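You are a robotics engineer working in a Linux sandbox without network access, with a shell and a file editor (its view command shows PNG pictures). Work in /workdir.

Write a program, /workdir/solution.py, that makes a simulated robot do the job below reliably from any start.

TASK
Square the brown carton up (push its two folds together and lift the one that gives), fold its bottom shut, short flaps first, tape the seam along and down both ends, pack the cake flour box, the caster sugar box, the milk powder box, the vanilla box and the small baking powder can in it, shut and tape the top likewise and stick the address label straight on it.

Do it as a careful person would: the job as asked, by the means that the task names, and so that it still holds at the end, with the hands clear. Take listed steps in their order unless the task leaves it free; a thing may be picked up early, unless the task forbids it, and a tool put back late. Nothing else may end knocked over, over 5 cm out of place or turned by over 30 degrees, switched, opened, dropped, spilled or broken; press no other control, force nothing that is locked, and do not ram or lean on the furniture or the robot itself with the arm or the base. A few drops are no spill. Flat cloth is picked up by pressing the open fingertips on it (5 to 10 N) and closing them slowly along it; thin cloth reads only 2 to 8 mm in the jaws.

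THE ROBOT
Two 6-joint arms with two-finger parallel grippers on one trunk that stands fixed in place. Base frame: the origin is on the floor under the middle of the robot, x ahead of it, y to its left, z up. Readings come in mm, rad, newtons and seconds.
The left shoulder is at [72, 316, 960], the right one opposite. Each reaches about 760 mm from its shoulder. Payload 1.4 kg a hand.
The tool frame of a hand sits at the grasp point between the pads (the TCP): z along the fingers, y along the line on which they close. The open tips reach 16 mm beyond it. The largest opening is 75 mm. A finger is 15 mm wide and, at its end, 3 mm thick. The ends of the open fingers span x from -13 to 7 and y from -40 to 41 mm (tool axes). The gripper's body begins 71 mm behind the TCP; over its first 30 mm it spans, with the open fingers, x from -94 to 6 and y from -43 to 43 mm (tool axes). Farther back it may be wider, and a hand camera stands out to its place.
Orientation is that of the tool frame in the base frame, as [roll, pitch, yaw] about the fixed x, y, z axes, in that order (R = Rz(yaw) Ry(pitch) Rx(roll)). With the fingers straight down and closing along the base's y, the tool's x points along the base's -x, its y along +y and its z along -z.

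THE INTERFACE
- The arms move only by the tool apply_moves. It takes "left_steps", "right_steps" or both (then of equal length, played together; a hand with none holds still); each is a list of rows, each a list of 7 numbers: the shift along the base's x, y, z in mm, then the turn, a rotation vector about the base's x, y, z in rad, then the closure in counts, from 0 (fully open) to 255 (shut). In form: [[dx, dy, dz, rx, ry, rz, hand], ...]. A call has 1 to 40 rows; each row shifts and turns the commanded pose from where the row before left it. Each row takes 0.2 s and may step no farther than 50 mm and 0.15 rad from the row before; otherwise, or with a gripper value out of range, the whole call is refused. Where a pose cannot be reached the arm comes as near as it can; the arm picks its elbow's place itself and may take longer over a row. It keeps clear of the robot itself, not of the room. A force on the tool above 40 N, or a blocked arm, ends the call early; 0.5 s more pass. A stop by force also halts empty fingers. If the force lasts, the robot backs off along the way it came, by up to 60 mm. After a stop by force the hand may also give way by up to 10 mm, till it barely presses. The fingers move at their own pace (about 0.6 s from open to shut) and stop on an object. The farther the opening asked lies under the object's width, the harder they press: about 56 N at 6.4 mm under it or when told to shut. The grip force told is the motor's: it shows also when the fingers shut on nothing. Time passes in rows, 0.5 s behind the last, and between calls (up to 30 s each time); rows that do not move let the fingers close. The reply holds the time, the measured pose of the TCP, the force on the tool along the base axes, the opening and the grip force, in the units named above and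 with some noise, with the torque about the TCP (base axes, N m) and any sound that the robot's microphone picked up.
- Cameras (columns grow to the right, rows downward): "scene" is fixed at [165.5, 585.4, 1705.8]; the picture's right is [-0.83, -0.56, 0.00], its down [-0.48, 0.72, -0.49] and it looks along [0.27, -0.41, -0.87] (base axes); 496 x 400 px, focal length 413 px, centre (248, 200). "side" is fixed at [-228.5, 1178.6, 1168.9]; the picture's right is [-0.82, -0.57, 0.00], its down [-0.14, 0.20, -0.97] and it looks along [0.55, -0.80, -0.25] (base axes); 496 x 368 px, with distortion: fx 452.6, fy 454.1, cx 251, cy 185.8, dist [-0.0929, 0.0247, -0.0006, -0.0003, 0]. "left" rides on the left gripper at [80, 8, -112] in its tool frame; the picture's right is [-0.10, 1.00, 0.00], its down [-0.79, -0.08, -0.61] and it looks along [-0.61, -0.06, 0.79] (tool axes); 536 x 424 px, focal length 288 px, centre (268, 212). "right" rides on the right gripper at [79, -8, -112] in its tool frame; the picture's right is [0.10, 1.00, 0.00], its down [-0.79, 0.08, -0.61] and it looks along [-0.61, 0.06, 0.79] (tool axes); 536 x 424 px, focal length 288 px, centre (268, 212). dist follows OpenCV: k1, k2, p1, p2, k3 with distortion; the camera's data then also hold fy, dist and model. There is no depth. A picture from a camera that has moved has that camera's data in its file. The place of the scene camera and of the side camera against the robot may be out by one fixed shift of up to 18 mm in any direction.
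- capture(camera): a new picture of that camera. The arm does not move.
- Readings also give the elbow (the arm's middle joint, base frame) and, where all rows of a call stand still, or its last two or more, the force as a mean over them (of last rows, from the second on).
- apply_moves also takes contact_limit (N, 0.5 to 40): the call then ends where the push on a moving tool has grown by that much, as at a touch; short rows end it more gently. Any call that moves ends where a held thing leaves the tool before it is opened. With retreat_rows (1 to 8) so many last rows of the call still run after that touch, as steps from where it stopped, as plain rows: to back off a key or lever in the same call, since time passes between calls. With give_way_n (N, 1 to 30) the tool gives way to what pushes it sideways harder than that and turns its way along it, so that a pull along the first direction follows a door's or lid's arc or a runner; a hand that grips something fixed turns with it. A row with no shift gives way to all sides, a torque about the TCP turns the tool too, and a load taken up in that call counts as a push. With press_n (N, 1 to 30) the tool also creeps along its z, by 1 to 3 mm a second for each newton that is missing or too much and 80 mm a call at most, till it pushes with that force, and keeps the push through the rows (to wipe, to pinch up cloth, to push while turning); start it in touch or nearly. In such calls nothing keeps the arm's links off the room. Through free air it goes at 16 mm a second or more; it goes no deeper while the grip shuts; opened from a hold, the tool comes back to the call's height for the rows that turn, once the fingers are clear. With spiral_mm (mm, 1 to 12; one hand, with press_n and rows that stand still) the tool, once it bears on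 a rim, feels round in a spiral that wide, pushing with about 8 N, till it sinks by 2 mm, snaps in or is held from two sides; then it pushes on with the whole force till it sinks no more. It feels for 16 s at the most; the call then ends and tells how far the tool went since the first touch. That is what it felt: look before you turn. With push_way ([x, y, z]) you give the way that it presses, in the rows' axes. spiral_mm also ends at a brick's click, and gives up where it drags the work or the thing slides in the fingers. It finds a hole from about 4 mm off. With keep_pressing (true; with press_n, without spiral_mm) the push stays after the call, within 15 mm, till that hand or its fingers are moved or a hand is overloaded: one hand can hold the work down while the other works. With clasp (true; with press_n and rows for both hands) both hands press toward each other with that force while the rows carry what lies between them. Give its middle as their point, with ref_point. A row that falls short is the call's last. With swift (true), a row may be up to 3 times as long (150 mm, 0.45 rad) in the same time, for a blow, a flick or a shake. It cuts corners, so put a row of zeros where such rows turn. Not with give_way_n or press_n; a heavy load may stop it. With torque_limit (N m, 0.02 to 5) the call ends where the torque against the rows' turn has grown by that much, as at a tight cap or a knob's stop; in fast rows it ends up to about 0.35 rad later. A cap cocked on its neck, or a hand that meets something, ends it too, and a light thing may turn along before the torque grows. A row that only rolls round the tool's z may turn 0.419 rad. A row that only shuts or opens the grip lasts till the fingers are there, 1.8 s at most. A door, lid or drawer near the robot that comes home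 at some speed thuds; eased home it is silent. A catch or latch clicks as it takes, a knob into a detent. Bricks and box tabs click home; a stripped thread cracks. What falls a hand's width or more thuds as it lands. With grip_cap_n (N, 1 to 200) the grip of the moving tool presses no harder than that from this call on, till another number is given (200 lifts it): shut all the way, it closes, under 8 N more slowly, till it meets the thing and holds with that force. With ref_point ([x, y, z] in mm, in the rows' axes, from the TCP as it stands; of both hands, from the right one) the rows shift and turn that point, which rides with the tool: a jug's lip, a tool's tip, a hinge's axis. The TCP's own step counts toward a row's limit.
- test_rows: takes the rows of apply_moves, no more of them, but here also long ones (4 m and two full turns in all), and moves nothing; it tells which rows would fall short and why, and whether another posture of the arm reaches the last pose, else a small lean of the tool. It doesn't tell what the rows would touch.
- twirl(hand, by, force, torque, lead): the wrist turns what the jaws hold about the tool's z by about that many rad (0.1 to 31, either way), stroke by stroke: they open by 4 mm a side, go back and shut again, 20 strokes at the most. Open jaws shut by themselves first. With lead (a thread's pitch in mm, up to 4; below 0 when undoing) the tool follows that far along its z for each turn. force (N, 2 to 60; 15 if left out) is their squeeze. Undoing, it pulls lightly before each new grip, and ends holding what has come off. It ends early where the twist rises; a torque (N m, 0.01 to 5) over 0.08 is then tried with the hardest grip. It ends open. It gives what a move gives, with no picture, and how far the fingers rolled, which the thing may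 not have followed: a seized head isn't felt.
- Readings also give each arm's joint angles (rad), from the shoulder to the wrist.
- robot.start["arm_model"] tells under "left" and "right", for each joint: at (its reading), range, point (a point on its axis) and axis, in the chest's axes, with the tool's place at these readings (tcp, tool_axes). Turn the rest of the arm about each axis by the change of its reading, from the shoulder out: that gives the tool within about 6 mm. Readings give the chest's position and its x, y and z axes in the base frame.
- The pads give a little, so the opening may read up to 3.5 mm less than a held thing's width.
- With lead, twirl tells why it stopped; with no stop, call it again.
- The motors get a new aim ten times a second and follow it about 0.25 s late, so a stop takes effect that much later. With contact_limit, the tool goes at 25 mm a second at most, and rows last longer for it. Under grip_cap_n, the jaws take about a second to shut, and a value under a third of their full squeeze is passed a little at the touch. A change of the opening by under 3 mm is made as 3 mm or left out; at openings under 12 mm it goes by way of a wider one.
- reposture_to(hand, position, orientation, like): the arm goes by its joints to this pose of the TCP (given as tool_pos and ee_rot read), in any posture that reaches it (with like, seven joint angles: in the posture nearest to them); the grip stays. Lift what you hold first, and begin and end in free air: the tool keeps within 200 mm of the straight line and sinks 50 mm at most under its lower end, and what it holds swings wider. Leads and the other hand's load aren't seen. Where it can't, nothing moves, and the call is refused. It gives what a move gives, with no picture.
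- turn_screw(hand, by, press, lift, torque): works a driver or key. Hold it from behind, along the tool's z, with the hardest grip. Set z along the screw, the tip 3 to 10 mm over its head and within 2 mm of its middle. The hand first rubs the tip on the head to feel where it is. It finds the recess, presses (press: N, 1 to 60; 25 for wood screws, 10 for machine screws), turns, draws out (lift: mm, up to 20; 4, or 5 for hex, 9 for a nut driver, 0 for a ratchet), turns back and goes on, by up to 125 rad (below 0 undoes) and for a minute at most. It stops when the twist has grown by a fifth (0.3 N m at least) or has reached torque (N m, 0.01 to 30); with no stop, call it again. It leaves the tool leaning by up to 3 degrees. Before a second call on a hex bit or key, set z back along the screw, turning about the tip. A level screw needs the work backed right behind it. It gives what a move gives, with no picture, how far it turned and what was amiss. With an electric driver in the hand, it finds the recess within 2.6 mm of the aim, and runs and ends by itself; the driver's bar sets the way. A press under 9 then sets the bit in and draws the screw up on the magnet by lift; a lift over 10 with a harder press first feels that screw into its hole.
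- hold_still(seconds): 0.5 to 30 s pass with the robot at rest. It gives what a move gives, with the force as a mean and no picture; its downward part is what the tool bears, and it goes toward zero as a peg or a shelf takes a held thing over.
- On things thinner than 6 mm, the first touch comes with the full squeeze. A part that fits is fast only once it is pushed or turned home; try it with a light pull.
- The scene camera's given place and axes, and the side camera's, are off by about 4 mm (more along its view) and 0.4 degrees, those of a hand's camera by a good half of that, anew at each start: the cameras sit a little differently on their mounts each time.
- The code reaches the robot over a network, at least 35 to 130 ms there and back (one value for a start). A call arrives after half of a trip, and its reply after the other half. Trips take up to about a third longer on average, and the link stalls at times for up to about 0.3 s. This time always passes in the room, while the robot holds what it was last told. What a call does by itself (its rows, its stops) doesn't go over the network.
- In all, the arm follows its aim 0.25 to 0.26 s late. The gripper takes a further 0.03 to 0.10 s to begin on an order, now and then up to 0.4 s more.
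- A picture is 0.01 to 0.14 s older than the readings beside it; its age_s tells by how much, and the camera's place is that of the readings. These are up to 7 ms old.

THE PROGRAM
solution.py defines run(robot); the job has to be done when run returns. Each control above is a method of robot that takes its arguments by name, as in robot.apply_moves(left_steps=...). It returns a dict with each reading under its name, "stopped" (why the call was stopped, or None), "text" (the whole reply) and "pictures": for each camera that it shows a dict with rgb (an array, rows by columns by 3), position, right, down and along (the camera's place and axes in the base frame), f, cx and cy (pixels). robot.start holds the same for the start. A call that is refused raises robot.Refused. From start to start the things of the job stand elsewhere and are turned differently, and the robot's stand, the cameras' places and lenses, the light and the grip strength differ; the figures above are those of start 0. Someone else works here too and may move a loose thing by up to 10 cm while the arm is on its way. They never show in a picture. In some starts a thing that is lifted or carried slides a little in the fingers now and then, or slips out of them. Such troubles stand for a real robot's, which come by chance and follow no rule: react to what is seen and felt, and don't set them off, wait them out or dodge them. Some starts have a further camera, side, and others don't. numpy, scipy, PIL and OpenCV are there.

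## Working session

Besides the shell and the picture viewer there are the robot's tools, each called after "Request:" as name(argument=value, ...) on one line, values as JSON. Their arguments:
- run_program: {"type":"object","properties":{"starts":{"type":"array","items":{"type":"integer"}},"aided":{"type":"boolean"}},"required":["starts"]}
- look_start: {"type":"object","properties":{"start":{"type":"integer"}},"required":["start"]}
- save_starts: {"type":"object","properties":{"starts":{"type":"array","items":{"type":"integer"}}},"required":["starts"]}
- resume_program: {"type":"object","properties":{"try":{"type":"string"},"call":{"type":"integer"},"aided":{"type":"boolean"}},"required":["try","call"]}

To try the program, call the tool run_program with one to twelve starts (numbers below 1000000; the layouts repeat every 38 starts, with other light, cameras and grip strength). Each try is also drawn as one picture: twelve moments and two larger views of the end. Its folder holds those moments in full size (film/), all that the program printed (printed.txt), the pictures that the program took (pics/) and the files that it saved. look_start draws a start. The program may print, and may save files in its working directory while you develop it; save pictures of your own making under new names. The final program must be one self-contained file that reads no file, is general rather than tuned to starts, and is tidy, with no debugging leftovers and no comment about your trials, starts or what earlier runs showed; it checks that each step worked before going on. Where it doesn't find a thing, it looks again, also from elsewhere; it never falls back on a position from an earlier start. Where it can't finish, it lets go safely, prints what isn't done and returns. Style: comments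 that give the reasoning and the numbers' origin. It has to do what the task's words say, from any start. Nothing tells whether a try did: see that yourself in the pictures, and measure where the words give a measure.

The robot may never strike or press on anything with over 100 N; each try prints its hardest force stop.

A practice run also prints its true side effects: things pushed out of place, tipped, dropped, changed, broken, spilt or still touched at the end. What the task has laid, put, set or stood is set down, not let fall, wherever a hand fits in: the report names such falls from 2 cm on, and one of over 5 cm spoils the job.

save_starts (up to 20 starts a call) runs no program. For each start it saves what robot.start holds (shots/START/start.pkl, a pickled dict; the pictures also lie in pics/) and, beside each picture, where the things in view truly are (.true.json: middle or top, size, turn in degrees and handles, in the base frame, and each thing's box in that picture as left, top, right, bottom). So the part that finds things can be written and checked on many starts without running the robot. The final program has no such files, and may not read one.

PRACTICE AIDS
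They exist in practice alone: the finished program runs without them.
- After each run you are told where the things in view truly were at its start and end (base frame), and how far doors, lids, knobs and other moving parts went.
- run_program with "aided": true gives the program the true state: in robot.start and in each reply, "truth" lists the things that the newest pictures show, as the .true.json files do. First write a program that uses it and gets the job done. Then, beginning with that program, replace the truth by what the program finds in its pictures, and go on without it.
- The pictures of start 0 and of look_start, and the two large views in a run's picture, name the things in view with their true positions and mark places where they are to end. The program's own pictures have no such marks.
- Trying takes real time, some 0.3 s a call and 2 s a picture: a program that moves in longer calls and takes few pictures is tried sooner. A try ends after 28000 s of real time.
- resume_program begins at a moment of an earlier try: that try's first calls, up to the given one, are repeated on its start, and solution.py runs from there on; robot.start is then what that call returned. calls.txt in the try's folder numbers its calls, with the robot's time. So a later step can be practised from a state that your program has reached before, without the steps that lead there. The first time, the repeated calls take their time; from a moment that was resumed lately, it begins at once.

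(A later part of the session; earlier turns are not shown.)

View /workdir/v/a.png

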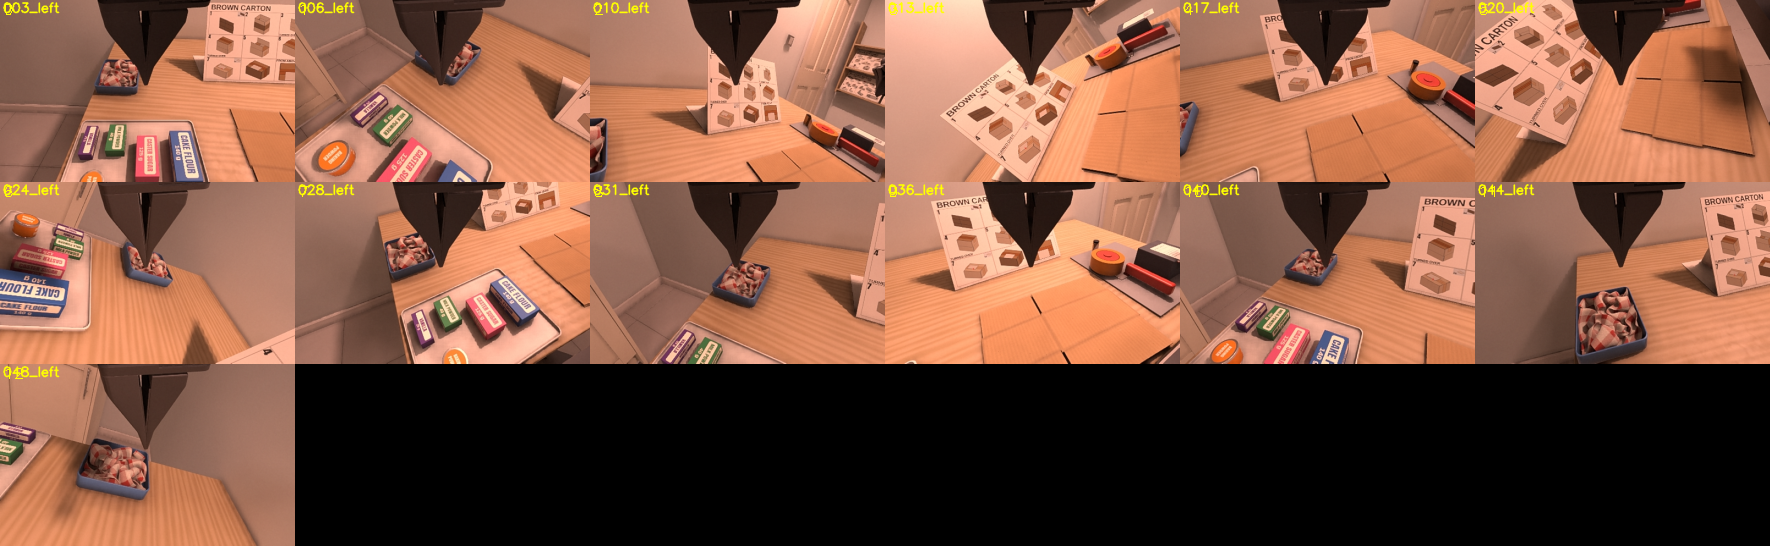

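```bash
cd /workdir && cat src/c_sight.py | sed -n 1,215p; sed -n 1,22p src/e_things.py; grep -n "colour\|hue" src/[d-z]*.py | cut -c1-170
```

```text
# ----------------------------------------------------------------------------------------------
# Seeing: a thing of known shape is laid over the pictures so that its edges fall on theirs.
# ----------------------------------------------------------------------------------------------
# The twelve edges of a unit cube: their ends, and the normals of the two faces that meet there.
CUBE_FACES = np.array([[a * u, b * v] for u, v in ((Y, Z), (Z, X), (X, Y)) for a, b in product((-1, 1), repeat=2)])
CUBE_ENDS = np.array([[(u + v + s * cross(u, v)) / 2 for s in (-1, 1)] for u, v in CUBE_FACES])
SURE = 0.45    # of a fit's merit, which runs from 0 to 1; chance gives up to 0.4 or so


def box_edges(boxes):
    return (np.vstack([box.p + (CUBE_ENDS * box.size) @ box.R.T for box in boxes] + [np.zeros((0, 2, 3))]),
            np.vstack([CUBE_FACES @ box.R.T for box in boxes] + [np.zeros((0, 2, 3))]))


def ring_edges(middle, radius, facing):
    """A level circle as edges of some 6 mm; facing is 1 for a top's rim and -1 for a foot's."""
    count = int(radius)
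    angles = np.linspace(0, 2 * np.pi, count + 1)
    out = np.column_stack([np.cos(angles), np.sin(angles), 0 * angles])
    rim = middle + radius / np.cos(np.pi / count) * out
    return np.stack([rim[:-1], rim[1:]], 1), np.stack([(out[:-1] + out[1:]) / 2, np.tile(facing * Z, (count, 1))], 1)


class Thing:
    """A rigid thing. In its own axes: boxes and rings that show as edges, and boxes for its bulk.

    A coloured one has paint: its hue (degrees), its least saturation, and points that show them.
    """

    paint = None
    spread = (10, 10, 3, 0, 0, 6)    # how far a first guess of its figures (see changed) may be off
    faintest = SURE                  # the merit that will do for the best fit of a wide search from several sides

    def __init__(self, p, parts=(), rings=(), bulk=None, paint=None):
        self.p, self.R, self.parts, self.bulk, self.paint = vec(*p), np.eye(3), parts, bulk or parts, paint
        self.own_edges = [np.vstack(rows) for rows in zip(box_edges(parts), *(ring_edges(*ring) for ring in rings))]

    pose = property(lambda self: (self.p, self.R))

    def but(self, **changes):
        other = copy(self)
        vars(other).update(changes)
        return other

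    def at(self, p, R):
        return self.but(p=p, R=R)

    def changed(self, by):
        """Shifted by the first three figures (mm) and turned by the next three (degrees)."""
        return self.at(self.p + by[:3], turned(np.radians(by[3:6])) @ self.R)

    def placed(self, boxes):
        return [Box(self.p + self.R @ box.p, self.R @ box.R, box.size) for box in boxes]

    def boxes(self):
        return self.placed(self.bulk)

    def solids(self):
        return self.placed(self.parts)

    def edges(self):
        return self.p + self.own_edges[0] @ self.R.T, self.own_edges[1] @ self.R.T

    def variants(self):
        return [self]

    def matched(self, views, others):
        return fitted(self, self.spread, views, others)

    def refined(self, views, corrected, others):
        return self, corrected


def crossed(starts, ends, boxes):
    """Which of the straight lines from starts to ends touch one of the boxes."""
    if not boxes:
        return np.zeros(len(starts), bool)
    axes, half = np.array([box.R for box in boxes]), np.array([box.size for box in boxes])[:, None] / 2
    start, way = (starts - np.array([box.p for box in boxes])[:, None]) @ axes, (ends - starts) @ axes + 1e-9
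    low, high = (-half - start) / way, (half - start) / way
    enter, leave = np.minimum(low, high).max(2), np.maximum(low, high).min(2)
    return ((enter < leave) & (leave > 0) & (enter < 1)).any(0)


class Spots:
    """Points along a thing's edges, step mm apart, but for edges that lie flush with another face."""

    def __init__(self, thing, step=8.0, only=None):
        ends, faces = thing.edges()
        counts = np.round(np.linalg.norm(ends[:, 1] - ends[:, 0], axis=1) / step + 0.05).astype(int)
        counts = np.maximum(counts, np.linalg.norm(ends[:, 1] - ends[:, 0], axis=1) > 5)
        if only is not None:
            counts *= np.isin(np.arange(len(counts)), only)
        edge = np.repeat(np.arange(len(counts)), counts)
        share = (np.arange(len(edge)) - (np.cumsum(counts) - counts)[edge] + 0.5) / counts[edge]
        points, self.solids = ends[edge, 0] + share[:, None] * (ends[edge, 1] - ends[edge, 0]), thing.solids()
        beyond = [points + 1.2 * faces[edge, k] - 0.6 * faces[edge, 1 - k] for k in (0, 1)]
        kept = ~(crossed(beyond[0], beyond[0], self.solids) | crossed(beyond[1], beyond[1], self.solids))
        self.edge, self.share, self.points, self.faces = edge[kept], share[kept, None], points[kept], faces[edge[kept]]
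        self.along = ends[self.edge, 1] - ends[self.edge, 0]
        self.along /= np.linalg.norm(self.along, axis=1, keepdims=True)

    def on(self, thing):
        """The same points, on the thing as changed."""
        ends = thing.edges()[0][self.edge]
        return ends[:, 0] + self.share * (ends[:, 1] - ends[:, 0])

    def unhidden(self, view, others):
        facing = np.einsum("nki,ni->nk", self.faces, view.p - self.points).max(1) > 0
        return facing & ~crossed(self.points + 0.4 * self.faces.sum(1), view.p, self.solids + others)

    def seen(self, view, others):
        """The numbers of the points that a picture shows, their pixels, and the edges' normals there."""
        pixels = view.project(self.points)
        which = np.flatnonzero(view.shows(pixels) & self.unhidden(view, others))
        along = view.project(self.points[which] + self.along[which]) - pixels[which]
        return which, pixels[which], along[:, ::-1] * [-1, 1] / (np.linalg.norm(along, axis=1, keepdims=True) + 1e-9)


def edge_strength(gradients, normals):
    """How clear an edge with these normals is (0 to 1); the table's grain makes about 0.02 a pixel."""
    x, y = normals[..., :1], normals[..., 1:]
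    across, along = gradients[..., :3] * x + gradients[..., 3:] * y, gradients[..., 3:] * x - gradients[..., :3] * y
    steep = np.maximum(np.linalg.norm(across, axis=-1) - 1.5 * np.linalg.norm(along, axis=-1), 0)
    return steep / (steep + 0.035)


def nearest_edges(view, pixels, normals, reach):
    """For each pixel, how far along its normal the likeliest edge within about reach lies, and its strength."""
    offsets = np.arange(-np.ceil(2 * reach) - 1, np.ceil(2 * reach) + 1.1, 0.5 if reach < 2 else 1)
    lines, along = pixels[:, None] + offsets[:, None] * normals[:, None], normals[:, None, ::-1] * [-1, 1]
    strength = edge_strength(sum(view.gradients_at(lines + k * along) for k in (-2, 0, 2)) / 3, normals[:, None])
    before, here, after = strength[:, :-2], strength[:, 1:-1], strength[:, 2:]
    peaks = here * (here >= before) * (here > after)
    best = np.arange(len(pixels)), (peaks * np.exp(-0.5 * (offsets[1:-1] / reach) ** 2)).argmax(1)
    between_steps = (after - before)[best] / np.maximum(2 * (2 * here - before - after)[best], 1e-6)
    return offsets[1:-1][best[1]] + np.clip(between_steps, -0.5, 0.5) * (offsets[1] - offsets[0]), peaks[best]


def support(thing, views, others, only=None, reach=1.2):
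    """The summed strength of the pictures' edges that lie on the thing's, and the number of points seen."""
    spots, total, count = Spots(thing, only=only), 0.0, 0
    for view in views:
        _, pixels, normals = spots.seen(view, others)
        if len(pixels):
            offset, strength = nearest_edges(view, pixels, normals, reach)
            total, count = total + strength @ np.exp(-0.5 * (offset / reach) ** 2), count + len(pixels)
    return total, count


def edge_equations(thing, free, views, others, reach):
    """Normal matrix and gradient of the edges' misfit, over the thing's free figures and the cameras' poses."""
    spots, count = Spots(thing), int(free.sum())
    slopes = np.stack([spots.on(thing.changed(0.1 * one)) - spots.points for one in np.eye(len(free))[free]], 2) / 0.1
    matrix, gradient = np.zeros((count + 6 * len(views),) * 2), np.zeros(count + 6 * len(views))
    for i, view in enumerate(views):
        which, pixels, normals = spots.seen(view, others)
        if len(which):
            offset, strength = nearest_edges(view, pixels, normals, reach)
            by_point, by_camera = (np.einsum("nk,nki->ni", normals, s) for s in pixel_slopes(view, spots.points[which]))
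            rows = np.hstack([np.einsum("ni,nij->nj", by_point, slopes[which]), by_camera])
            weight = strength / (1 + (offset / reach) ** 2) / reach ** 2
            mine = np.r_[:count, count + 6 * i:count + 6 * i + 6]
            matrix[np.ix_(mine, mine)] += rows.T * weight @ rows
            gradient[mine] -= rows.T @ (weight * offset)
    return matrix, gradient


def fitted(thing, spread, views, others, reaches=(4, 3, 3, 2, 2, 1.5, 1.2, 1, 1)):
    """The thing moved onto the edges, and the pictures' poses with the play that this shows.

    spread tells by how much each of the thing's figures may be off.
    """
    spread = np.asarray(spread, float)
    free, views = spread > 0, [copy(view) for view in views]
    stiffness = block_diag(np.diag(spread[free] ** -2), *(np.linalg.inv(view.doubt) for view in views))
    moved, count = np.zeros(len(stiffness)), int(free.sum())
    for reach in reaches:
        matrix, gradient = edge_equations(thing, free, views, others, reach)
        step = -np.linalg.solve(matrix + stiffness, gradient + stiffness @ moved)
        moved += step
        thing = thing.changed(np.eye(len(free))[free].T @ step[:count])
        for view, own in zip(views, step[count:].reshape(-1, 6)):
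            view.p, view.R = view.p + own[:3], turned(own[3:]) @ view.R
    return thing, views


# For a thing close to a hand, seen by its camera: what counts is its place relative to the hand.
ON_HAND, CLOSE_REACHES = np.diag(np.repeat([0.3, 0.001], 3) ** 2), (8, 6, 4, 3, 3, 2, 2, 1.5, 1.2, 1)


def paint_shown(thing, view, shifts=np.zeros((1, 3))):
    """For each shift, how far the picture has the thing's colour where it would then be (0 to 1)."""
    if thing.paint is None:
        return np.zeros(len(shifts))
    hue, saturation, points = thing.paint
    return view.coloured(view.project(thing.p + points @ thing.R.T + shifts[:, None]), hue, saturation).mean(1)


def likeliest(thing, views, shifts, turns, count):
    """The best few, with their scores, of all places that a thing takes by these shifts and turns (degrees) about the upright."""
    scores, seen = np.zeros((2, len(turns), len(shifts)))
    for k, turn in enumerate(turns):
        turned_thing = thing.changed(vec(0, 0, 0, 0, 0, turn))
        spots = Spots(turned_thing, 14.0)
        for view in views:
            which = spots.unhidden(view, [])
            pixels = view.project(spots.points[which] + shifts[:, None])
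            middle = spots.points[which] + shifts.mean(0)
            along = view.project(middle + spots.along[which]) - view.project(middle)
            scores[k] += view.near_edges(pixels, np.arctan2(along[:, 1], along[:, 0])).sum(1)
            scores[k] += 0.6 * len(middle) * paint_shown(turned_thing, view, shifts)
            seen[k] += view.shows(pixels).sum(1)
    # Else clutter that is in many pictures would outscore the thing where it is in few.
    scores /= seen + len(spots.points)
# ----------------------------------------------------------------------------------------------
# The other things, with sizes as measured in pictures. All start at the middle of where they may be.
# ----------------------------------------------------------------------------------------------
TRAY_FLOOR, BOARD_TOP = TABLE + 4, TABLE + 8
FLOUR, SUGAR, MILK, VANILLA, CAN = "cake flour box", "caster sugar box", "milk powder box", "vanilla box", "baking powder can"


def block(middle, *size):
    return Box(middle, np.eye(3), size)


def packet(hue, *size):
    """A box on the tray. Its faces bear white labels, so its colour shows near their rims."""
    rim = np.array([(x, y, 0.5) for x, y in product((-0.46, -0.2, 0.2, 0.46), (-0.43, 0.43))]) * size
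    return Thing((450, 420, TRAY_FLOOR + size[2] / 2), [block(0 * Z, *size)], paint=(hue, 0.15, rim))


GOODS = {FLOUR: packet(219, 110, 55, 40), SUGAR: packet(341, 90, 50, 35), MILK: packet(135, 70, 45, 30),
         VANILLA: packet(274, 75, 30, 28),
         # Of the can, the borders of the orange on its lid and side show best.
         CAN: Thing((450, 420, TRAY_FLOOR + 20), (), [(20 * Z, 20.5, 1), (13 * Z, 24.6, -1), (-16 * Z, 24.6, -1)],
                    [block(0 * Z, 50, 50, 40)], (28, 0.42, np.array(list(product((-10, 10), (-10, 10), (-5, 10))))))}
src/e_things.py:12:def packet(hue, *size):
src/e_things.py:13:    """A box on the tray. Its faces bear white labels, so its colour shows near their rims."""
src/e_things.py:15:    return Thing((450, 420, TRAY_FLOOR + size[2] / 2), [block(0 * Z, *size)], paint=(hue, 0.15, rim))
```

```bash
cd /workdir && grep -n "coloured" src/*.py && grep -n "class View" src/*.py
```

```text
src/a_base.py:210:    def coloured(self, pixels, hue, saturation):
src/c_sight.py:27:    A coloured one has paint: its hue (degrees), its least saturation, and points that show them.
src/c_sight.py:197:    return view.coloured(view.project(thing.p + points @ thing.R.T + shifts[:, None]), hue, saturation).mean(1)
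src/a_base.py:155:class View:
```

```bash
cd /workdir && cat src/c_sight.py
```

```text
# ----------------------------------------------------------------------------------------------
# Seeing: a thing of known shape is laid over the pictures so that its edges fall on theirs.
# ----------------------------------------------------------------------------------------------
# The twelve edges of a unit cube: their ends, and the normals of the two faces that meet there.
CUBE_FACES = np.array([[a * u, b * v] for u, v in ((Y, Z), (Z, X), (X, Y)) for a, b in product((-1, 1), repeat=2)])
CUBE_ENDS = np.array([[(u + v + s * cross(u, v)) / 2 for s in (-1, 1)] for u, v in CUBE_FACES])
SURE = 0.45    # of a fit's merit, which runs from 0 to 1; chance gives up to 0.4 or so


def box_edges(boxes):
    return (np.vstack([box.p + (CUBE_ENDS * box.size) @ box.R.T for box in boxes] + [np.zeros((0, 2, 3))]),
            np.vstack([CUBE_FACES @ box.R.T for box in boxes] + [np.zeros((0, 2, 3))]))


def ring_edges(middle, radius, facing):
    """A level circle as edges of some 6 mm; facing is 1 for a top's rim and -1 for a foot's."""
    count = int(radius)
    angles = np.linspace(0, 2 * np.pi, count + 1)
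    out = np.column_stack([np.cos(angles), np.sin(angles), 0 * angles])
    rim = middle + radius / np.cos(np.pi / count) * out
    return np.stack([rim[:-1], rim[1:]], 1), np.stack([(out[:-1] + out[1:]) / 2, np.tile(facing * Z, (count, 1))], 1)


class Thing:
    """A rigid thing. In its own axes: boxes and rings that show as edges, and boxes for its bulk.

    A coloured one has paint: its hue (degrees), its least saturation, and points that show them.
    """

    paint = None
    spread = (10, 10, 3, 0, 0, 6)    # how far a first guess of its figures (see changed) may be off
    faintest = SURE                  # the merit that will do for the best fit of a wide search from several sides

    def __init__(self, p, parts=(), rings=(), bulk=None, paint=None):
        self.p, self.R, self.parts, self.bulk, self.paint = vec(*p), np.eye(3), parts, bulk or parts, paint
        self.own_edges = [np.vstack(rows) for rows in zip(box_edges(parts), *(ring_edges(*ring) for ring in rings))]

    pose = property(lambda self: (self.p, self.R))

    def but(self, **changes):
        other = copy(self)
        vars(other).update(changes)
        return other

    def at(self, p, R):
        return self.but(p=p, R=R)

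    def changed(self, by):
        """Shifted by the first three figures (mm) and turned by the next three (degrees)."""
        return self.at(self.p + by[:3], turned(np.radians(by[3:6])) @ self.R)

    def placed(self, boxes):
        return [Box(self.p + self.R @ box.p, self.R @ box.R, box.size) for box in boxes]

    def boxes(self):
        return self.placed(self.bulk)

    def solids(self):
        return self.placed(self.parts)

    def edges(self):
        return self.p + self.own_edges[0] @ self.R.T, self.own_edges[1] @ self.R.T

    def variants(self):
        return [self]

    def matched(self, views, others):
        return fitted(self, self.spread, views, others)

    def refined(self, views, corrected, others):
        return self, corrected


def crossed(starts, ends, boxes):
    """Which of the straight lines from starts to ends touch one of the boxes."""
    if not boxes:
        return np.zeros(len(starts), bool)
    axes, half = np.array([box.R for box in boxes]), np.array([box.size for box in boxes])[:, None] / 2
    start, way = (starts - np.array([box.p for box in boxes])[:, None]) @ axes, (ends - starts) @ axes + 1e-9
    low, high = (-half - start) / way, (half - start) / way
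    enter, leave = np.minimum(low, high).max(2), np.maximum(low, high).min(2)
    return ((enter < leave) & (leave > 0) & (enter < 1)).any(0)


class Spots:
    """Points along a thing's edges, step mm apart, but for edges that lie flush with another face."""

    def __init__(self, thing, step=8.0, only=None):
        ends, faces = thing.edges()
        counts = np.round(np.linalg.norm(ends[:, 1] - ends[:, 0], axis=1) / step + 0.05).astype(int)
        counts = np.maximum(counts, np.linalg.norm(ends[:, 1] - ends[:, 0], axis=1) > 5)
        if only is not None:
            counts *= np.isin(np.arange(len(counts)), only)
        edge = np.repeat(np.arange(len(counts)), counts)
        share = (np.arange(len(edge)) - (np.cumsum(counts) - counts)[edge] + 0.5) / counts[edge]
        points, self.solids = ends[edge, 0] + share[:, None] * (ends[edge, 1] - ends[edge, 0]), thing.solids()
        beyond = [points + 1.2 * faces[edge, k] - 0.6 * faces[edge, 1 - k] for k in (0, 1)]
        kept = ~(crossed(beyond[0], beyond[0], self.solids) | crossed(beyond[1], beyond[1], self.solids))
        self.edge, self.share, self.points, self.faces = edge[kept], share[kept, None], points[kept], faces[edge[kept]]
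        self.along = ends[self.edge, 1] - ends[self.edge, 0]
        self.along /= np.linalg.norm(self.along, axis=1, keepdims=True)

    def on(self, thing):
        """The same points, on the thing as changed."""
        ends = thing.edges()[0][self.edge]
        return ends[:, 0] + self.share * (ends[:, 1] - ends[:, 0])

    def unhidden(self, view, others):
        facing = np.einsum("nki,ni->nk", self.faces, view.p - self.points).max(1) > 0
        return facing & ~crossed(self.points + 0.4 * self.faces.sum(1), view.p, self.solids + others)

    def seen(self, view, others):
        """The numbers of the points that a picture shows, their pixels, and the edges' normals there."""
        pixels = view.project(self.points)
        which = np.flatnonzero(view.shows(pixels) & self.unhidden(view, others))
        along = view.project(self.points[which] + self.along[which]) - pixels[which]
        return which, pixels[which], along[:, ::-1] * [-1, 1] / (np.linalg.norm(along, axis=1, keepdims=True) + 1e-9)


def edge_strength(gradients, normals):
    """How clear an edge with these normals is (0 to 1); the table's grain makes about 0.02 a pixel."""
    x, y = normals[..., :1], normals[..., 1:]
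    across, along = gradients[..., :3] * x + gradients[..., 3:] * y, gradients[..., 3:] * x - gradients[..., :3] * y
    steep = np.maximum(np.linalg.norm(across, axis=-1) - 1.5 * np.linalg.norm(along, axis=-1), 0)
    return steep / (steep + 0.035)


def nearest_edges(view, pixels, normals, reach):
    """For each pixel, how far along its normal the likeliest edge within about reach lies, and its strength."""
    offsets = np.arange(-np.ceil(2 * reach) - 1, np.ceil(2 * reach) + 1.1, 0.5 if reach < 2 else 1)
    lines, along = pixels[:, None] + offsets[:, None] * normals[:, None], normals[:, None, ::-1] * [-1, 1]
    strength = edge_strength(sum(view.gradients_at(lines + k * along) for k in (-2, 0, 2)) / 3, normals[:, None])
    before, here, after = strength[:, :-2], strength[:, 1:-1], strength[:, 2:]
    peaks = here * (here >= before) * (here > after)
    best = np.arange(len(pixels)), (peaks * np.exp(-0.5 * (offsets[1:-1] / reach) ** 2)).argmax(1)
    between_steps = (after - before)[best] / np.maximum(2 * (2 * here - before - after)[best], 1e-6)
    return offsets[1:-1][best[1]] + np.clip(between_steps, -0.5, 0.5) * (offsets[1] - offsets[0]), peaks[best]


def support(thing, views, others, only=None, reach=1.2):
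    """The summed strength of the pictures' edges that lie on the thing's, and the number of points seen."""
    spots, total, count = Spots(thing, only=only), 0.0, 0
    for view in views:
        _, pixels, normals = spots.seen(view, others)
        if len(pixels):
            offset, strength = nearest_edges(view, pixels, normals, reach)
            total, count = total + strength @ np.exp(-0.5 * (offset / reach) ** 2), count + len(pixels)
    return total, count


def edge_equations(thing, free, views, others, reach):
    """Normal matrix and gradient of the edges' misfit, over the thing's free figures and the cameras' poses."""
    spots, count = Spots(thing), int(free.sum())
    slopes = np.stack([spots.on(thing.changed(0.1 * one)) - spots.points for one in np.eye(len(free))[free]], 2) / 0.1
    matrix, gradient = np.zeros((count + 6 * len(views),) * 2), np.zeros(count + 6 * len(views))
    for i, view in enumerate(views):
        which, pixels, normals = spots.seen(view, others)
        if len(which):
            offset, strength = nearest_edges(view, pixels, normals, reach)
            by_point, by_camera = (np.einsum("nk,nki->ni", normals, s) for s in pixel_slopes(view, spots.points[which]))
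            rows = np.hstack([np.einsum("ni,nij->nj", by_point, slopes[which]), by_camera])
            weight = strength / (1 + (offset / reach) ** 2) / reach ** 2
            mine = np.r_[:count, count + 6 * i:count + 6 * i + 6]
            matrix[np.ix_(mine, mine)] += rows.T * weight @ rows
            gradient[mine] -= rows.T @ (weight * offset)
    return matrix, gradient


def fitted(thing, spread, views, others, reaches=(4, 3, 3, 2, 2, 1.5, 1.2, 1, 1)):
    """The thing moved onto the edges, and the pictures' poses with the play that this shows.

    spread tells by how much each of the thing's figures may be off.
    """
    spread = np.asarray(spread, float)
    free, views = spread > 0, [copy(view) for view in views]
    stiffness = block_diag(np.diag(spread[free] ** -2), *(np.linalg.inv(view.doubt) for view in views))
    moved, count = np.zeros(len(stiffness)), int(free.sum())
    for reach in reaches:
        matrix, gradient = edge_equations(thing, free, views, others, reach)
        step = -np.linalg.solve(matrix + stiffness, gradient + stiffness @ moved)
        moved += step
        thing = thing.changed(np.eye(len(free))[free].T @ step[:count])
        for view, own in zip(views, step[count:].reshape(-1, 6)):
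            view.p, view.R = view.p + own[:3], turned(own[3:]) @ view.R
    return thing, views


# For a thing close to a hand, seen by its camera: what counts is its place relative to the hand.
ON_HAND, CLOSE_REACHES = np.diag(np.repeat([0.3, 0.001], 3) ** 2), (8, 6, 4, 3, 3, 2, 2, 1.5, 1.2, 1)


def paint_shown(thing, view, shifts=np.zeros((1, 3))):
    """For each shift, how far the picture has the thing's colour where it would then be (0 to 1)."""
    if thing.paint is None:
        return np.zeros(len(shifts))
    hue, saturation, points = thing.paint
    return view.coloured(view.project(thing.p + points @ thing.R.T + shifts[:, None]), hue, saturation).mean(1)


def likeliest(thing, views, shifts, turns, count):
    """The best few, with their scores, of all places that a thing takes by these shifts and turns (degrees) about the upright."""
    scores, seen = np.zeros((2, len(turns), len(shifts)))
    for k, turn in enumerate(turns):
        turned_thing = thing.changed(vec(0, 0, 0, 0, 0, turn))
        spots = Spots(turned_thing, 14.0)
        for view in views:
            which = spots.unhidden(view, [])
            pixels = view.project(spots.points[which] + shifts[:, None])
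            middle = spots.points[which] + shifts.mean(0)
            along = view.project(middle + spots.along[which]) - view.project(middle)
            scores[k] += view.near_edges(pixels, np.arctan2(along[:, 1], along[:, 0])).sum(1)
            scores[k] += 0.6 * len(middle) * paint_shown(turned_thing, view, shifts)
            seen[k] += view.shows(pixels).sum(1)
    # Else clutter that is in many pictures would outscore the thing where it is in few.
    scores /= seen + len(spots.points)
    found = []
    for _ in range(count):
        k, j = np.unravel_index(scores.argmax(), scores.shape)
        found.append((scores[k, j], thing.changed(np.r_[shifts[j], 0, 0, turns[k]])))
        scores[np.ix_(np.abs(turns - turns[k]) < 7, np.linalg.norm(shifts - shifts[j], axis=1) < 14)] = -np.inf
    return found


def grid(ahead, across, step):
    """Level shifts of up to so many mm ahead or back, and to either side."""
    return np.array(list(product(*(step * np.arange(-int(far / step), int(far / step) + 1) for far in (ahead, across)), [0.0])))


def merit(thing, views, others):
    """How well the pictures bear a thing out; little in view counts as little."""
    total, seen = np.transpose([support(thing, [view], others) for view in views])
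    colour = seen @ [paint_shown(thing, view)[0] for view in views]
    return (total.sum() if thing.paint is None else 0.6 * total.sum() + 0.7 * colour) / (seen.sum() + 15)


def found(thing, views, others, shifts, turns, count=3):
    """The best fit from among the likeliest places, and its merit."""
    guesses = [guess for variant in thing.variants()
               for guess in likeliest(variant, views, shifts, np.asarray(turns, float), count)]
    fits = [guess.matched(views, others) for _, guess in sorted(guesses, key=lambda pair: -pair[0])[:count]]
    best, corrected = max(fits, key=lambda fit: merit(*fit, others))
    best, corrected = best.refined(views, corrected, others)
    return best, merit(best, corrected, others)


def stays(thing, views, others):
    """Whether a thing is still in its place.

    Shifted along its edges it keeps much of its merit, so other places are tried too.
    """
    here, shifts = merit(*fitted(thing, (2, 2, 2, 0, 0, 1), views, others), others), grid(104, 104, 8)
    if not 0.18 < here < SURE:
        return here >= SURE
    guesses = likeliest(thing, views, shifts[np.linalg.norm(shifts, axis=1) > 15], vec(-6, 0, 6), 2)
    fits = [fitted(guess, (5, 5, 2, 0, 0, 3), views, others, (4, 3, 2, 1.5, 1.2, 1)) for _, guess in guesses]
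    return all(merit(*fit, others) < here + 0.04 or np.linalg.norm(fit[0].p - thing.p) < 13 for fit in fits)
```

```bash
cd /workdir && cat src/e_things.py
```

```text
# ----------------------------------------------------------------------------------------------
# The other things, with sizes as measured in pictures. All start at the middle of where they may be.
# ----------------------------------------------------------------------------------------------
TRAY_FLOOR, BOARD_TOP = TABLE + 4, TABLE + 8
FLOUR, SUGAR, MILK, VANILLA, CAN = "cake flour box", "caster sugar box", "milk powder box", "vanilla box", "baking powder can"


def block(middle, *size):
    return Box(middle, np.eye(3), size)


def packet(hue, *size):
    """A box on the tray. Its faces bear white labels, so its colour shows near their rims."""
    rim = np.array([(x, y, 0.5) for x, y in product((-0.46, -0.2, 0.2, 0.46), (-0.43, 0.43))]) * size
    return Thing((450, 420, TRAY_FLOOR + size[2] / 2), [block(0 * Z, *size)], paint=(hue, 0.15, rim))


GOODS = {FLOUR: packet(219, 110, 55, 40), SUGAR: packet(341, 90, 50, 35), MILK: packet(135, 70, 45, 30),
         VANILLA: packet(274, 75, 30, 28),
         # Of the can, the borders of the orange on its lid and side show best.
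         CAN: Thing((450, 420, TRAY_FLOOR + 20), (), [(20 * Z, 20.5, 1), (13 * Z, 24.6, -1), (-16 * Z, 24.6, -1)],
                    [block(0 * Z, 50, 50, 40)], (28, 0.42, np.array(list(product((-10, 10), (-10, 10), (-5, 10))))))}
TRAY = Thing((430, 390, TABLE + 6), [block(0 * Z, 220, 320, 12)])
BOARD = Thing((470, -390, TABLE + 4), [block(0 * Z, 340, 280, 8)])
LEAFLET = Thing((660, 60, TABLE), [Box(rot(Y, 30) @ vec(1, 0, 148.5), rot(Y, 30), (2, 420, 297))],
                bulk=[Box(rot(Y, 30) @ vec(20, 0, 148.5), rot(Y, 30), (40, 420, 297))])
TABLE_EDGE = Thing((290, 0, TABLE), [block(0 * Z, 0.2, 900, 0.2)])
FEEDER = Thing((420, -450, BOARD_TOP + 37), [block(0 * Z, 107, 119, 73)])
LABEL_LENGTH, LABEL_WIDTH = 114.0, 76.0
# Its glaring white looks larger than it is, and so nearer: the label's height is not left to the fit.
LABEL = Thing((390, -450, BOARD_TOP + 75), [block(0 * Z, LABEL_LENGTH, LABEL_WIDTH, 0.4)]).but(spread=(10, 10, 0, 0, 0, 6))
# The tape gun lies on its side: x from the handle to the roller, z up. Tape runs from the roll over the roller.
ROLL, ROLLER, HANDLE = vec(35.5, 9.3, 0), vec(142, -50, 0), vec(-87.5, -17, 0)
GUN = Thing((480, -300, BOARD_TOP + 29), [block(HANDLE, 127, 21, 28)],
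            [(ROLL + 23.7 * Z, 53, 1), (ROLL + 23.7 * Z, 37.4, 1), (ROLLER + 24 * Z, 12, 1)],
            [block(HANDLE, 127, 22, 28), block(ROLL, 100, 100, 58), block(vec(115, -38, 0), 78, 48, 56)],
            (0, 0.3, np.array([ROLL + vec(x, y, 24) for x, y in product((-18, 18), repeat=2)]
                              + [HANDLE + vec(x, 0, 10) for x in (-50, -17, 17, 50)])))


def flat_carton():
    """The carton as it comes: bottom flaps toward the robot."""
    return Carton(vec(450, 20, TABLE + CARD + WIDE / 2 * sind(FLAT)), np.column_stack([Y, -Z, -X]), FLAT)


def bulk_of(things, but):
    return [box for name, thing in things.items() if name != but for box in thing.boxes()]
```

```bash
cd /workdir && sed -n 150,240p src/a_base.py; cat src/g_job.py
```

```text
        lever = (centre - points[:k + 2]) / 1000
        total[:k + 2] += 9.81 * mass * (lever[:, 0] * axes[:k + 2, 1] - lever[:, 1] * axes[:k + 2, 0])
    return total


class View:
    """A hand's picture, without the rows that its gripper fills, and the pose of its camera (axes: right, down, along)."""

    def __init__(self, picture):
        self.rgb = np.array(picture["rgb"][:296])
        self.p = vec(*picture["position"])
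        self.R = Rotation.from_matrix(np.array([picture["right"], picture["down"], picture["along"]]).T).as_matrix()
        self.f = picture["f"]
        # Pixel centres lie at whole numbers here, half a pixel off the camera's own count.
        self.centre = vec(picture["cx"], picture["cy"]) - 0.5
        self.free = np.ones(self.rgb.shape[:2], bool)
        self.colour_maps = {}

    def project(self, points):
        local = (np.asarray(points) - self.p) @ self.R
        return self.centre + self.f * local[..., :2] / np.maximum(local[..., 2:], 1.0)

    def rays(self, pixels):
        flat = (np.asarray(pixels, float) - self.centre) / self.f
        return np.concatenate([flat, np.ones(flat.shape[:-1] + (1,))], -1) @ self.R.T

    def shows(self, pixels):
        u, v = np.moveaxis(np.round(pixels).astype(int), -1, 0)
        rows, columns = self.free.shape
        inside = (u > 2) & (u < columns - 3) & (v > 2) & (v < rows - 3)
        return inside & self.free[v * inside, u * inside]

    @cached_property
    def gradients(self):
        """Slopes to the right and downward, of log brightness and two colour contrasts: free of the exposure."""
        logs = np.log(cv2.GaussianBlur(self.rgb.astype(np.float32), (0, 0), 0.6) + 20)
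        planes = logs @ np.float32([[1 / 3, 1, 0], [1 / 3, -1, 1], [1 / 3, 0, -1]])
        return [cv2.Scharr(planes, -1, *way, scale=1 / 32) * self.free[..., None] for way in ((1, 0), (0, 1))]

    def gradients_at(self, pixels):
        return np.concatenate([cv2.remap(g, np.float32(pixels), None, cv2.INTER_LINEAR) for g in self.gradients], -1)

    @cached_property
    def edge_maps(self):
        """For eight directions, at half size: the strongest such edge within 4 pixels, less what is usual there."""
        maps, gradients = [], np.concatenate([cv2.blur(g, (2, 2)) for g in self.gradients], -1)
        for angle in np.arange(8) * np.pi / 8:
            near = cv2.dilate(edge_strength(gradients, np.float32([-np.sin(angle), np.cos(angle)])), np.ones((6, 6)))
            near = cv2.GaussianBlur(near, (0, 0), 1.5)[::2, ::2]
            maps.append(np.pad((near - cv2.blur(near, (21, 21))) * self.free[::2, ::2], 1))
        return np.array(maps)

    def half_size(self, pixels):
        """Rows and columns in the maps, which are of half the size and have a border of zeros."""
        last = (vec(*self.free.shape[::-1]) + 1) // 2 + 1
        return tuple(np.moveaxis(np.clip(pixels / 2 + 1.5, 0, last).astype(int), -1, 0)[::-1])

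    def near_edges(self, pixels, directions):
        return self.edge_maps[(np.round(directions * 8 / np.pi).astype(int) % 8, *self.half_size(pixels))]

    def coloured(self, pixels, hue, saturation):
        """How much more of a colour there is at these pixels than all round them. Colour casts shift hues by 12 degrees."""
        if hue not in self.colour_maps:
            h, s, v = np.moveaxis(cv2.cvtColor(self.rgb.astype(np.float32) / 255, cv2.COLOR_RGB2HSV), -1, 0)
            like = (np.abs((h - hue + 180) % 360 - 180) < 18) * np.clip((s - saturation) / 0.15, 0, 1) * (v > 0.15) * self.free
            self.colour_maps[hue] = np.pad((cv2.blur(like, (5, 5)) - cv2.blur(like, (121, 121)))[::2, ::2], 1)
        return self.colour_maps[hue][self.half_size(pixels)]
# ----------------------------------------------------------------------------------------------
# The job's footing: what is known of the things, where to look from, and where the work is easiest.
# ----------------------------------------------------------------------------------------------
CARTON, TAPE_GUN, ADDRESS, LABEL_FEEDER = "carton", "tape gun", "address label", "label feeder"
PARKED = {hand: (vec(330, 470 * s, 990), pointing(20, 10 * s)) for hand, s in SIDE.items()}
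EASY = 10.0      # a margin (see Job.ease) that leaves nothing to wish for
ENOUGH = 3.0     # and one that will do
HEADINGS = range(95, 131, 5)    # of the seam: the right hand's gun needs its right end turned from the robot
# Changes to a viewpoint that is out of reach: swing round the target, height (degrees), distance, roll.
VIEW_CHANGES = sorted(product((0, 15, -15, 35, -35), (0, 10, -10, 20), (0, -50, 60, -110), (0, 30, -30)),
                      key=lambda c: abs(c[0]) + abs(c[1]) + abs(c[2]) / 5 + abs(c[3]) / 3)


class Work:
    """Key poses of a piece of work, as stages {hand: pose}, for each of its choices; earlier ones are preferred.

    A stage may name the carton as it then stands, for the hands' bodies to clear. touches names what the fingers may touch.
    slack is added to the joints' margin where that is not the point.
    """

    def __init__(self, stages, *choices, touches=(), width=8.0, enough=EASY, slack=0.0):
        self.stages, self.choices = stages, list(product(*choices))
        self.touches, self.width, self.enough, self.slack = touches, width, enough, slack


class Job(Robot):
    def __init__(self, link):
        super().__init__(link)
        self.things = {}
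        self.table_edge = None
        self.gun_home = None     # where the tape gun lay when it was first touched
        self.gun_rest = None     # and where it lies between the strips
        self.packed = []
        self.doubted = {}        # the things that a close look did not bear out during this step
        self.refusals = 0        # how often this step was put off for want of room
        self.hold = None         # the pose of what the right hand holds, in its tool axes

    carton = property(lambda self: self.things[CARTON])

    def note(self, name, thing):
        self.things[name], self.room.things[name] = thing, thing.boxes()

    def forget(self, name):
        del self.room.things[name]
        return self.things.pop(name)

    def under_hand(self, hand, thing, hold):
        """Where a thing that has just left the hand is to be looked for."""
        p, R = self.arm[hand].pose()
        return thing.at(vec(*(p + R @ hold[0])[:2], thing.p[2]), rot(Z, azimuth(R @ hold[1][:, 0])))

    @staticmethod
    def bearing(hand, target):
        """From this side a hand looks at a target most easily."""
        return azimuth(vec(60, 300 * SIDE[hand], 0) - target) + 14

    def viewpoint(self, hand, target, swing, far, height, others):
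        """A free pose that has the target 20 degrees off the fingers, in the middle of the picture's clear part."""
        for more_swing, higher, farther, roll in VIEW_CHANGES:
            way = rot(Z, self.bearing(hand, target) + swing + more_swing) @ vec(cosd(height + higher), 0, sind(height + higher))
            pose = with_point(target + (far + farther) * way, frame(-way, x=-Z) @ rot(Z, roll) @ rot(Y, 20),
                              vec(80, 8 * SIDE[hand], -112))
            if self.arm[hand].room(pose) > 0.08:
                if self.room.clearance(arm_balls(hand, joints_for(hand, *pose)[0], 0), others) > 35:
                    return pose
        raise Trouble(f"the {hand} camera finds no place to look from")

    def pictures(self, target, hands, swing=0.0, far=400.0, height=45.0):
        goals = {hand: PARKED[hand] for hand in SIDE if self.arm[hand].held is None}
        others = None
        for hand in hands:
            goals[hand] = self.viewpoint(hand, target, swing, far, height, others)
            others = self.arm[hand].balls(joints_for(hand, *goals[hand])[0])
        self.travel(goals)
        # Shut jaws hide the least; they are shut only here, where nothing can get between them.
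        self.grip({hand: SHUT for hand in hands}, wait=4 if any(self.arm[hand].width > 3 for hand in hands) else 1)
        return [self.look(hand) for hand in hands]

    def locate(self, name, *guesses, hands=SIDE, sides=1):
        """Find a thing where it is expected; failing that, in any of the guessed states round there, from more sides."""
        guesses = guesses or (self.things[name],)
        self.note(name, guesses[0])
        hands, others, views = [hand for hand in hands if self.arm[hand].held is None], bulk_of(self.things, name), []
        for side, (swing, far, wide) in enumerate(((0, 400, 130), (-35, 480, 130), (35, 480, 220)), 1):
            views += self.pictures(guesses[0].p + 20 * Z, hands, swing, far)
            if side < sides:
                continue
            fits = [found(guesses[0], views, others, grid(36, 36, 6), range(-12, 13, 3))]
            # A thing that has been moved farther may still seem to fit nearby, by some of its edges.
            if fits[0][1] < SURE or side > 1 or self.doubted:
                fits += [found(guess, views, others, grid(wide, wide, 8), range(-48, 49, 4)) for guess in guesses]
            thing, sure = max(fits, key=lambda fit: fit[1])
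            if sure >= (SURE if side == 1 else thing.faintest):
                self.note(name, thing)
                return thing
        raise Trouble(f"the {name} is not to be seen")

    def locate_with(self, neighbours, name, *guesses, hands):
        """A thing that is found elsewhere may have been moved with all that stands by it."""
        before = self.things[name]
        if np.linalg.norm(self.locate(name, *guesses, hands=hands).p - before.p) > 15:
            for other in neighbours:
                with suppress(Trouble):
                    self.locate(other, hands=hands)
        return self.things[name]

    def confirm(self, name, *hands):
        """A last look from close by: someone may have moved the thing while the hands were on their way.

        Such a look shows little, so it is not repeated if one from afar has since found the thing at the same place.
        """
        thing = self.things[name]
        if name not in self.doubted or np.linalg.norm(self.doubted[name].p - thing.p) > 12:
            if not stays(thing, [self.look(hand) for hand in hands], bulk_of(self.things, name)):
                self.doubted[name] = thing
                raise Trouble(f"the {name} is not where it was")

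    def approach(self, goals, name=CARTON, still=()):
        """Go to the poses from which a step begins; an idle hand keeps out of the way."""
        self.travel({**PARKED, **goals})
        hands = [hand for hand in goals if hand not in still]
        self.settle(*hands, tries=2)
        self.confirm(name, *hands)

    def bring(self, hand, goal):
        """Take what a hand holds to goal(carton). If the carton has been moved meanwhile, the other hand looks for it."""
        try:
            self.approach({hand: goal(self.carton)})
        except Trouble:
            if self.doubted.get(CARTON) is not self.carton:
                raise
            self.travel({hand: PARKED[hand]})
            self.approach({hand: goal(self.locate(CARTON))})

    def ease(self, stages, touches=(), width=8.0, floor=-np.inf, slack=0.0):
        """The least margin at these stages: in mm to the things, and in hundredths of a radian to the joints' ends."""
        postures = [{hand: joints_for(hand, *stage[hand][:2], self.arm[hand].offset) for hand in SIDE if hand in stage}
                    for stage in stages]
        least = slack + min(100 * room for posture in postures for _, room in posture.values())
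        boxes = self.room.boxes((CARTON, *touches))
        for stage, posture in zip(stages, postures):
            if least <= floor:
                break
            arms = [arm_balls(hand, q, width) for hand, (q, _) in posture.items()]
            balls = np.vstack(arms)
            least = min(least, gaps(balls, boxes).min())
            if len(arms) == 2:
                least = min(least, apartness(*arms) - 20)    # the robot itself keeps its arms some 20 mm apart
            if CARTON in stage:
                # The balls enclose the bodies generously, and a flap gives way.
                least = min(least, gaps(balls[balls[:, 3] > 0], stage[CARTON].boxes()).min() + 8)
        return least

    def best_choice(self, work, thing, floor=-np.inf):
        best = floor, work.choices[0]
        for choice in work.choices:
            ease = self.ease(work.stages(thing, *choice), work.touches, work.width, best[0], work.slack)
            best = max(best, (ease, choice), key=lambda pair: pair[0])
            if ease >= work.enough:
                break
        return best

    def choose(self, work, thing=None):
        """The margins are generous and the arms soft, so each refusal in a step lowers the demand, by up to 6 mm."""
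        ease, choice = self.best_choice(work, thing or self.carton)
        if ease < -ENOUGH - 2 * min(self.refusals, 3):
            self.refusals += 1
            raise Trouble("the hands have no room for the next step")
        return choice

    def suits(self, works, carton):
        return all(self.best_choice(work, carton, 0)[0] >= ENOUGH for work in works)

    def best_place(self, works, places):
        """Of (carton, cost) pairs, the carton that leaves these works the widest margins; None if none will do."""
        best, chosen = np.exp(ENOUGH / 4), None
        for carton, cost in sorted(places, key=lambda place: place[1]):
            for work in works:
                if cost < best:
                    cost += np.exp(-min(self.best_choice(work, carton, -4 * np.log(best - cost))[0], 2 * EASY) / 4)
            if cost < best - 1e-6:
                best, chosen = cost, carton
        return chosen

    def standing_place(self, works, later, carton, headings=HEADINGS):
        """The best place for these works, and if it can be for the later ones too.

        The erect carton is to stand all on the table, with room to turn: its corners lie 138 mm out.
        """
        places = []
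        for x, y in product(range(370, 491, 12), range(-100, 181, 20)):
            gap = self.room.clearance(np.array([[x, y, TABLE + 4, 138]]), but=(CARTON, "table"))
            for heading in headings:
                inside = x - LONG / 2 * abs(cosd(heading)) - WIDE / 2 * sind(heading) - self.table_edge
                way = np.linalg.norm(carton.p[:2] - (x, y)) + 2 * abs(heading - azimuth(carton.along))
                places.append((carton.put(x, y, heading), np.exp(-gap / 8) + np.exp(-(inside + 15) / 8) + way / 3000))
        place = self.best_place([*later, *works], places) or self.best_place(works, places)
        require(place, "there is no place on the table where the arms can do the next step")
        return place

    def back_off(self, arm):
        """Let go of any flap, and leave by whichever way is the freest."""
        if self.room.clearance(arm.balls()) < 25:
            if arm.held is None:
                self.grip({arm.hand: jaws(arm.width + 20 * (arm.grip == SHUT and arm.width > 1))})
            back = -arm.aim[1][:, 2]
            ways = [shifted(arm.aim, far * unit(way)) for far in (70, 40, 15) for way in (back, back + Z, Z)]
            self.lead(arm.hand, max(ways, key=lambda pose: min(self.room.clearance(arm.balls(joints_for(arm.hand, *pose)[0])),
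                                                               1000 * arm.room(pose))), speed=60, wait=1)
        if arm.astray:
            self.restate(arm)

    def withdraw(self):
        """Get both hands free. A move that is cut short on the way is no reason to leave out the others."""
        for move in (self.relax, *(lambda arm=arm: self.back_off(arm) for arm in self.arm.values())):
            for _ in range(2):
                with suppress(Trouble):
                    move()
                    break

    def attempt(self, what, step, look_again=None, done=lambda: False, tries=6):
        """Do a step, which raises Trouble unless it sees its result; after trouble, back off, look and try again.

        Unless told otherwise, it is the carton that is looked for.
        """
        self.doubted, self.refusals = {}, 0
        for count in range(tries + 1):
            try:
                if count:
                    self.withdraw()
                    (look_again or (lambda: self.locate(CARTON, sides=2)))()
                    if done():
                        return None
                if count < tries:
                    return step()
            except Trouble as trouble:
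                print(f"While trying to {what}: {trouble}.")
        raise Trouble(f"could not {what}")


def look_round(job):
    """Calibrate the arms, and find all things on the table."""
    calibration = survey(job)
    seen_by = {hand: [view for view in calibration.views if view.hand == hand] for hand in SIDE}
    middle = [view for view in calibration.views if abs(view.p[1]) < 260]

    def search(name, thing, views, shifts, turns, least=SURE):
        views, others = list(views), bulk_of(job.things, name)
        for swing in (0, -40, 40, None):
            guess, sure = found(thing, views, others, shifts, turns)
            if sure >= least:
                return job.note(name, guess)
            require(swing is not None, f"the {name} is not to be seen")
            views += job.pictures(guess.p if swing else thing.p, [LEFT if thing.p[1] > 0 else RIGHT], swing, 480)

    def search_by_gun(name, thing, right, far, least=SURE):
        gun = job.things[TAPE_GUN]
        guess = thing.at(vec(*(gun.p - right * gun.R[:, 1])[:2], thing.p[2]), gun.R)
        search(name, guess, seen_by[RIGHT], grid(far, far, 6), range(-12, 13, 3), least)

    rulers = {"leaflet": LEAFLET, CARTON: flat_carton(), "board": BOARD}
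    search("leaflet", LEAFLET, middle, grid(160, 180, 8), range(-27, 28, 3))
    search(CARTON, rulers[CARTON], middle, grid(160, 200, 8), range(-36, 37, 3))
    search(TAPE_GUN, GUN, seen_by[RIGHT], grid(170, 170, 8), range(-24, 25, 4))
    # The table's edge can pass for one of the board's, so the board is sought where the gun lies on its left half.
    search_by_gun("board", BOARD, 70, 50, 0.38)
    for name in (FLOUR, SUGAR, MILK, VANILLA):
        rulers[name] = GOODS[name]
        search(name, GOODS[name], seen_by[LEFT], grid(260, 260, 8), range(0, 180, 10))
    calibration.refine(job.things, {name: thing.p[2] for name, thing in rulers.items()})
    for arm in job.arm.values():
        arm.aim = arm.pose()
    for name, thing in job.things.items():
        job.note(name, thing)
    search(CAN, GOODS[CAN], seen_by[LEFT], grid(260, 260, 4), [0])
    search("tray", TRAY, seen_by[LEFT], grid(170, 170, 8), range(0, 180, 4))
    for name, thing in ((TAPE_GUN, GUN), (ADDRESS, LABEL), (LABEL_FEEDER, FEEDER)):
        search_by_gun(name, thing, 70, 130)

    # The table reaches at least as far as the things on it do, but for a corner that may overhang.
    nearest = min(box.corners()[:, 0].min() for name in (CARTON, "board", "tray") for box in job.things[name].boxes()) + 20
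    target = vec(nearest - 50, 0, TABLE)
    views = job.pictures(target, [LEFT], -70, 460) + job.pictures(target, [RIGHT], 42, 460)
    # What shows nearer than 170 mm is the robot's own beam.
    places = np.outer(np.linspace(max(nearest - 150, 170), max(nearest + 10, 170), 41) - TABLE_EDGE.p[0], X)
    edge, sure = found(TABLE_EDGE, views, bulk_of(job.things, None), places, (-2, 0, 2))
    job.table_edge = edge.p[0] if sure >= SURE else nearest
```

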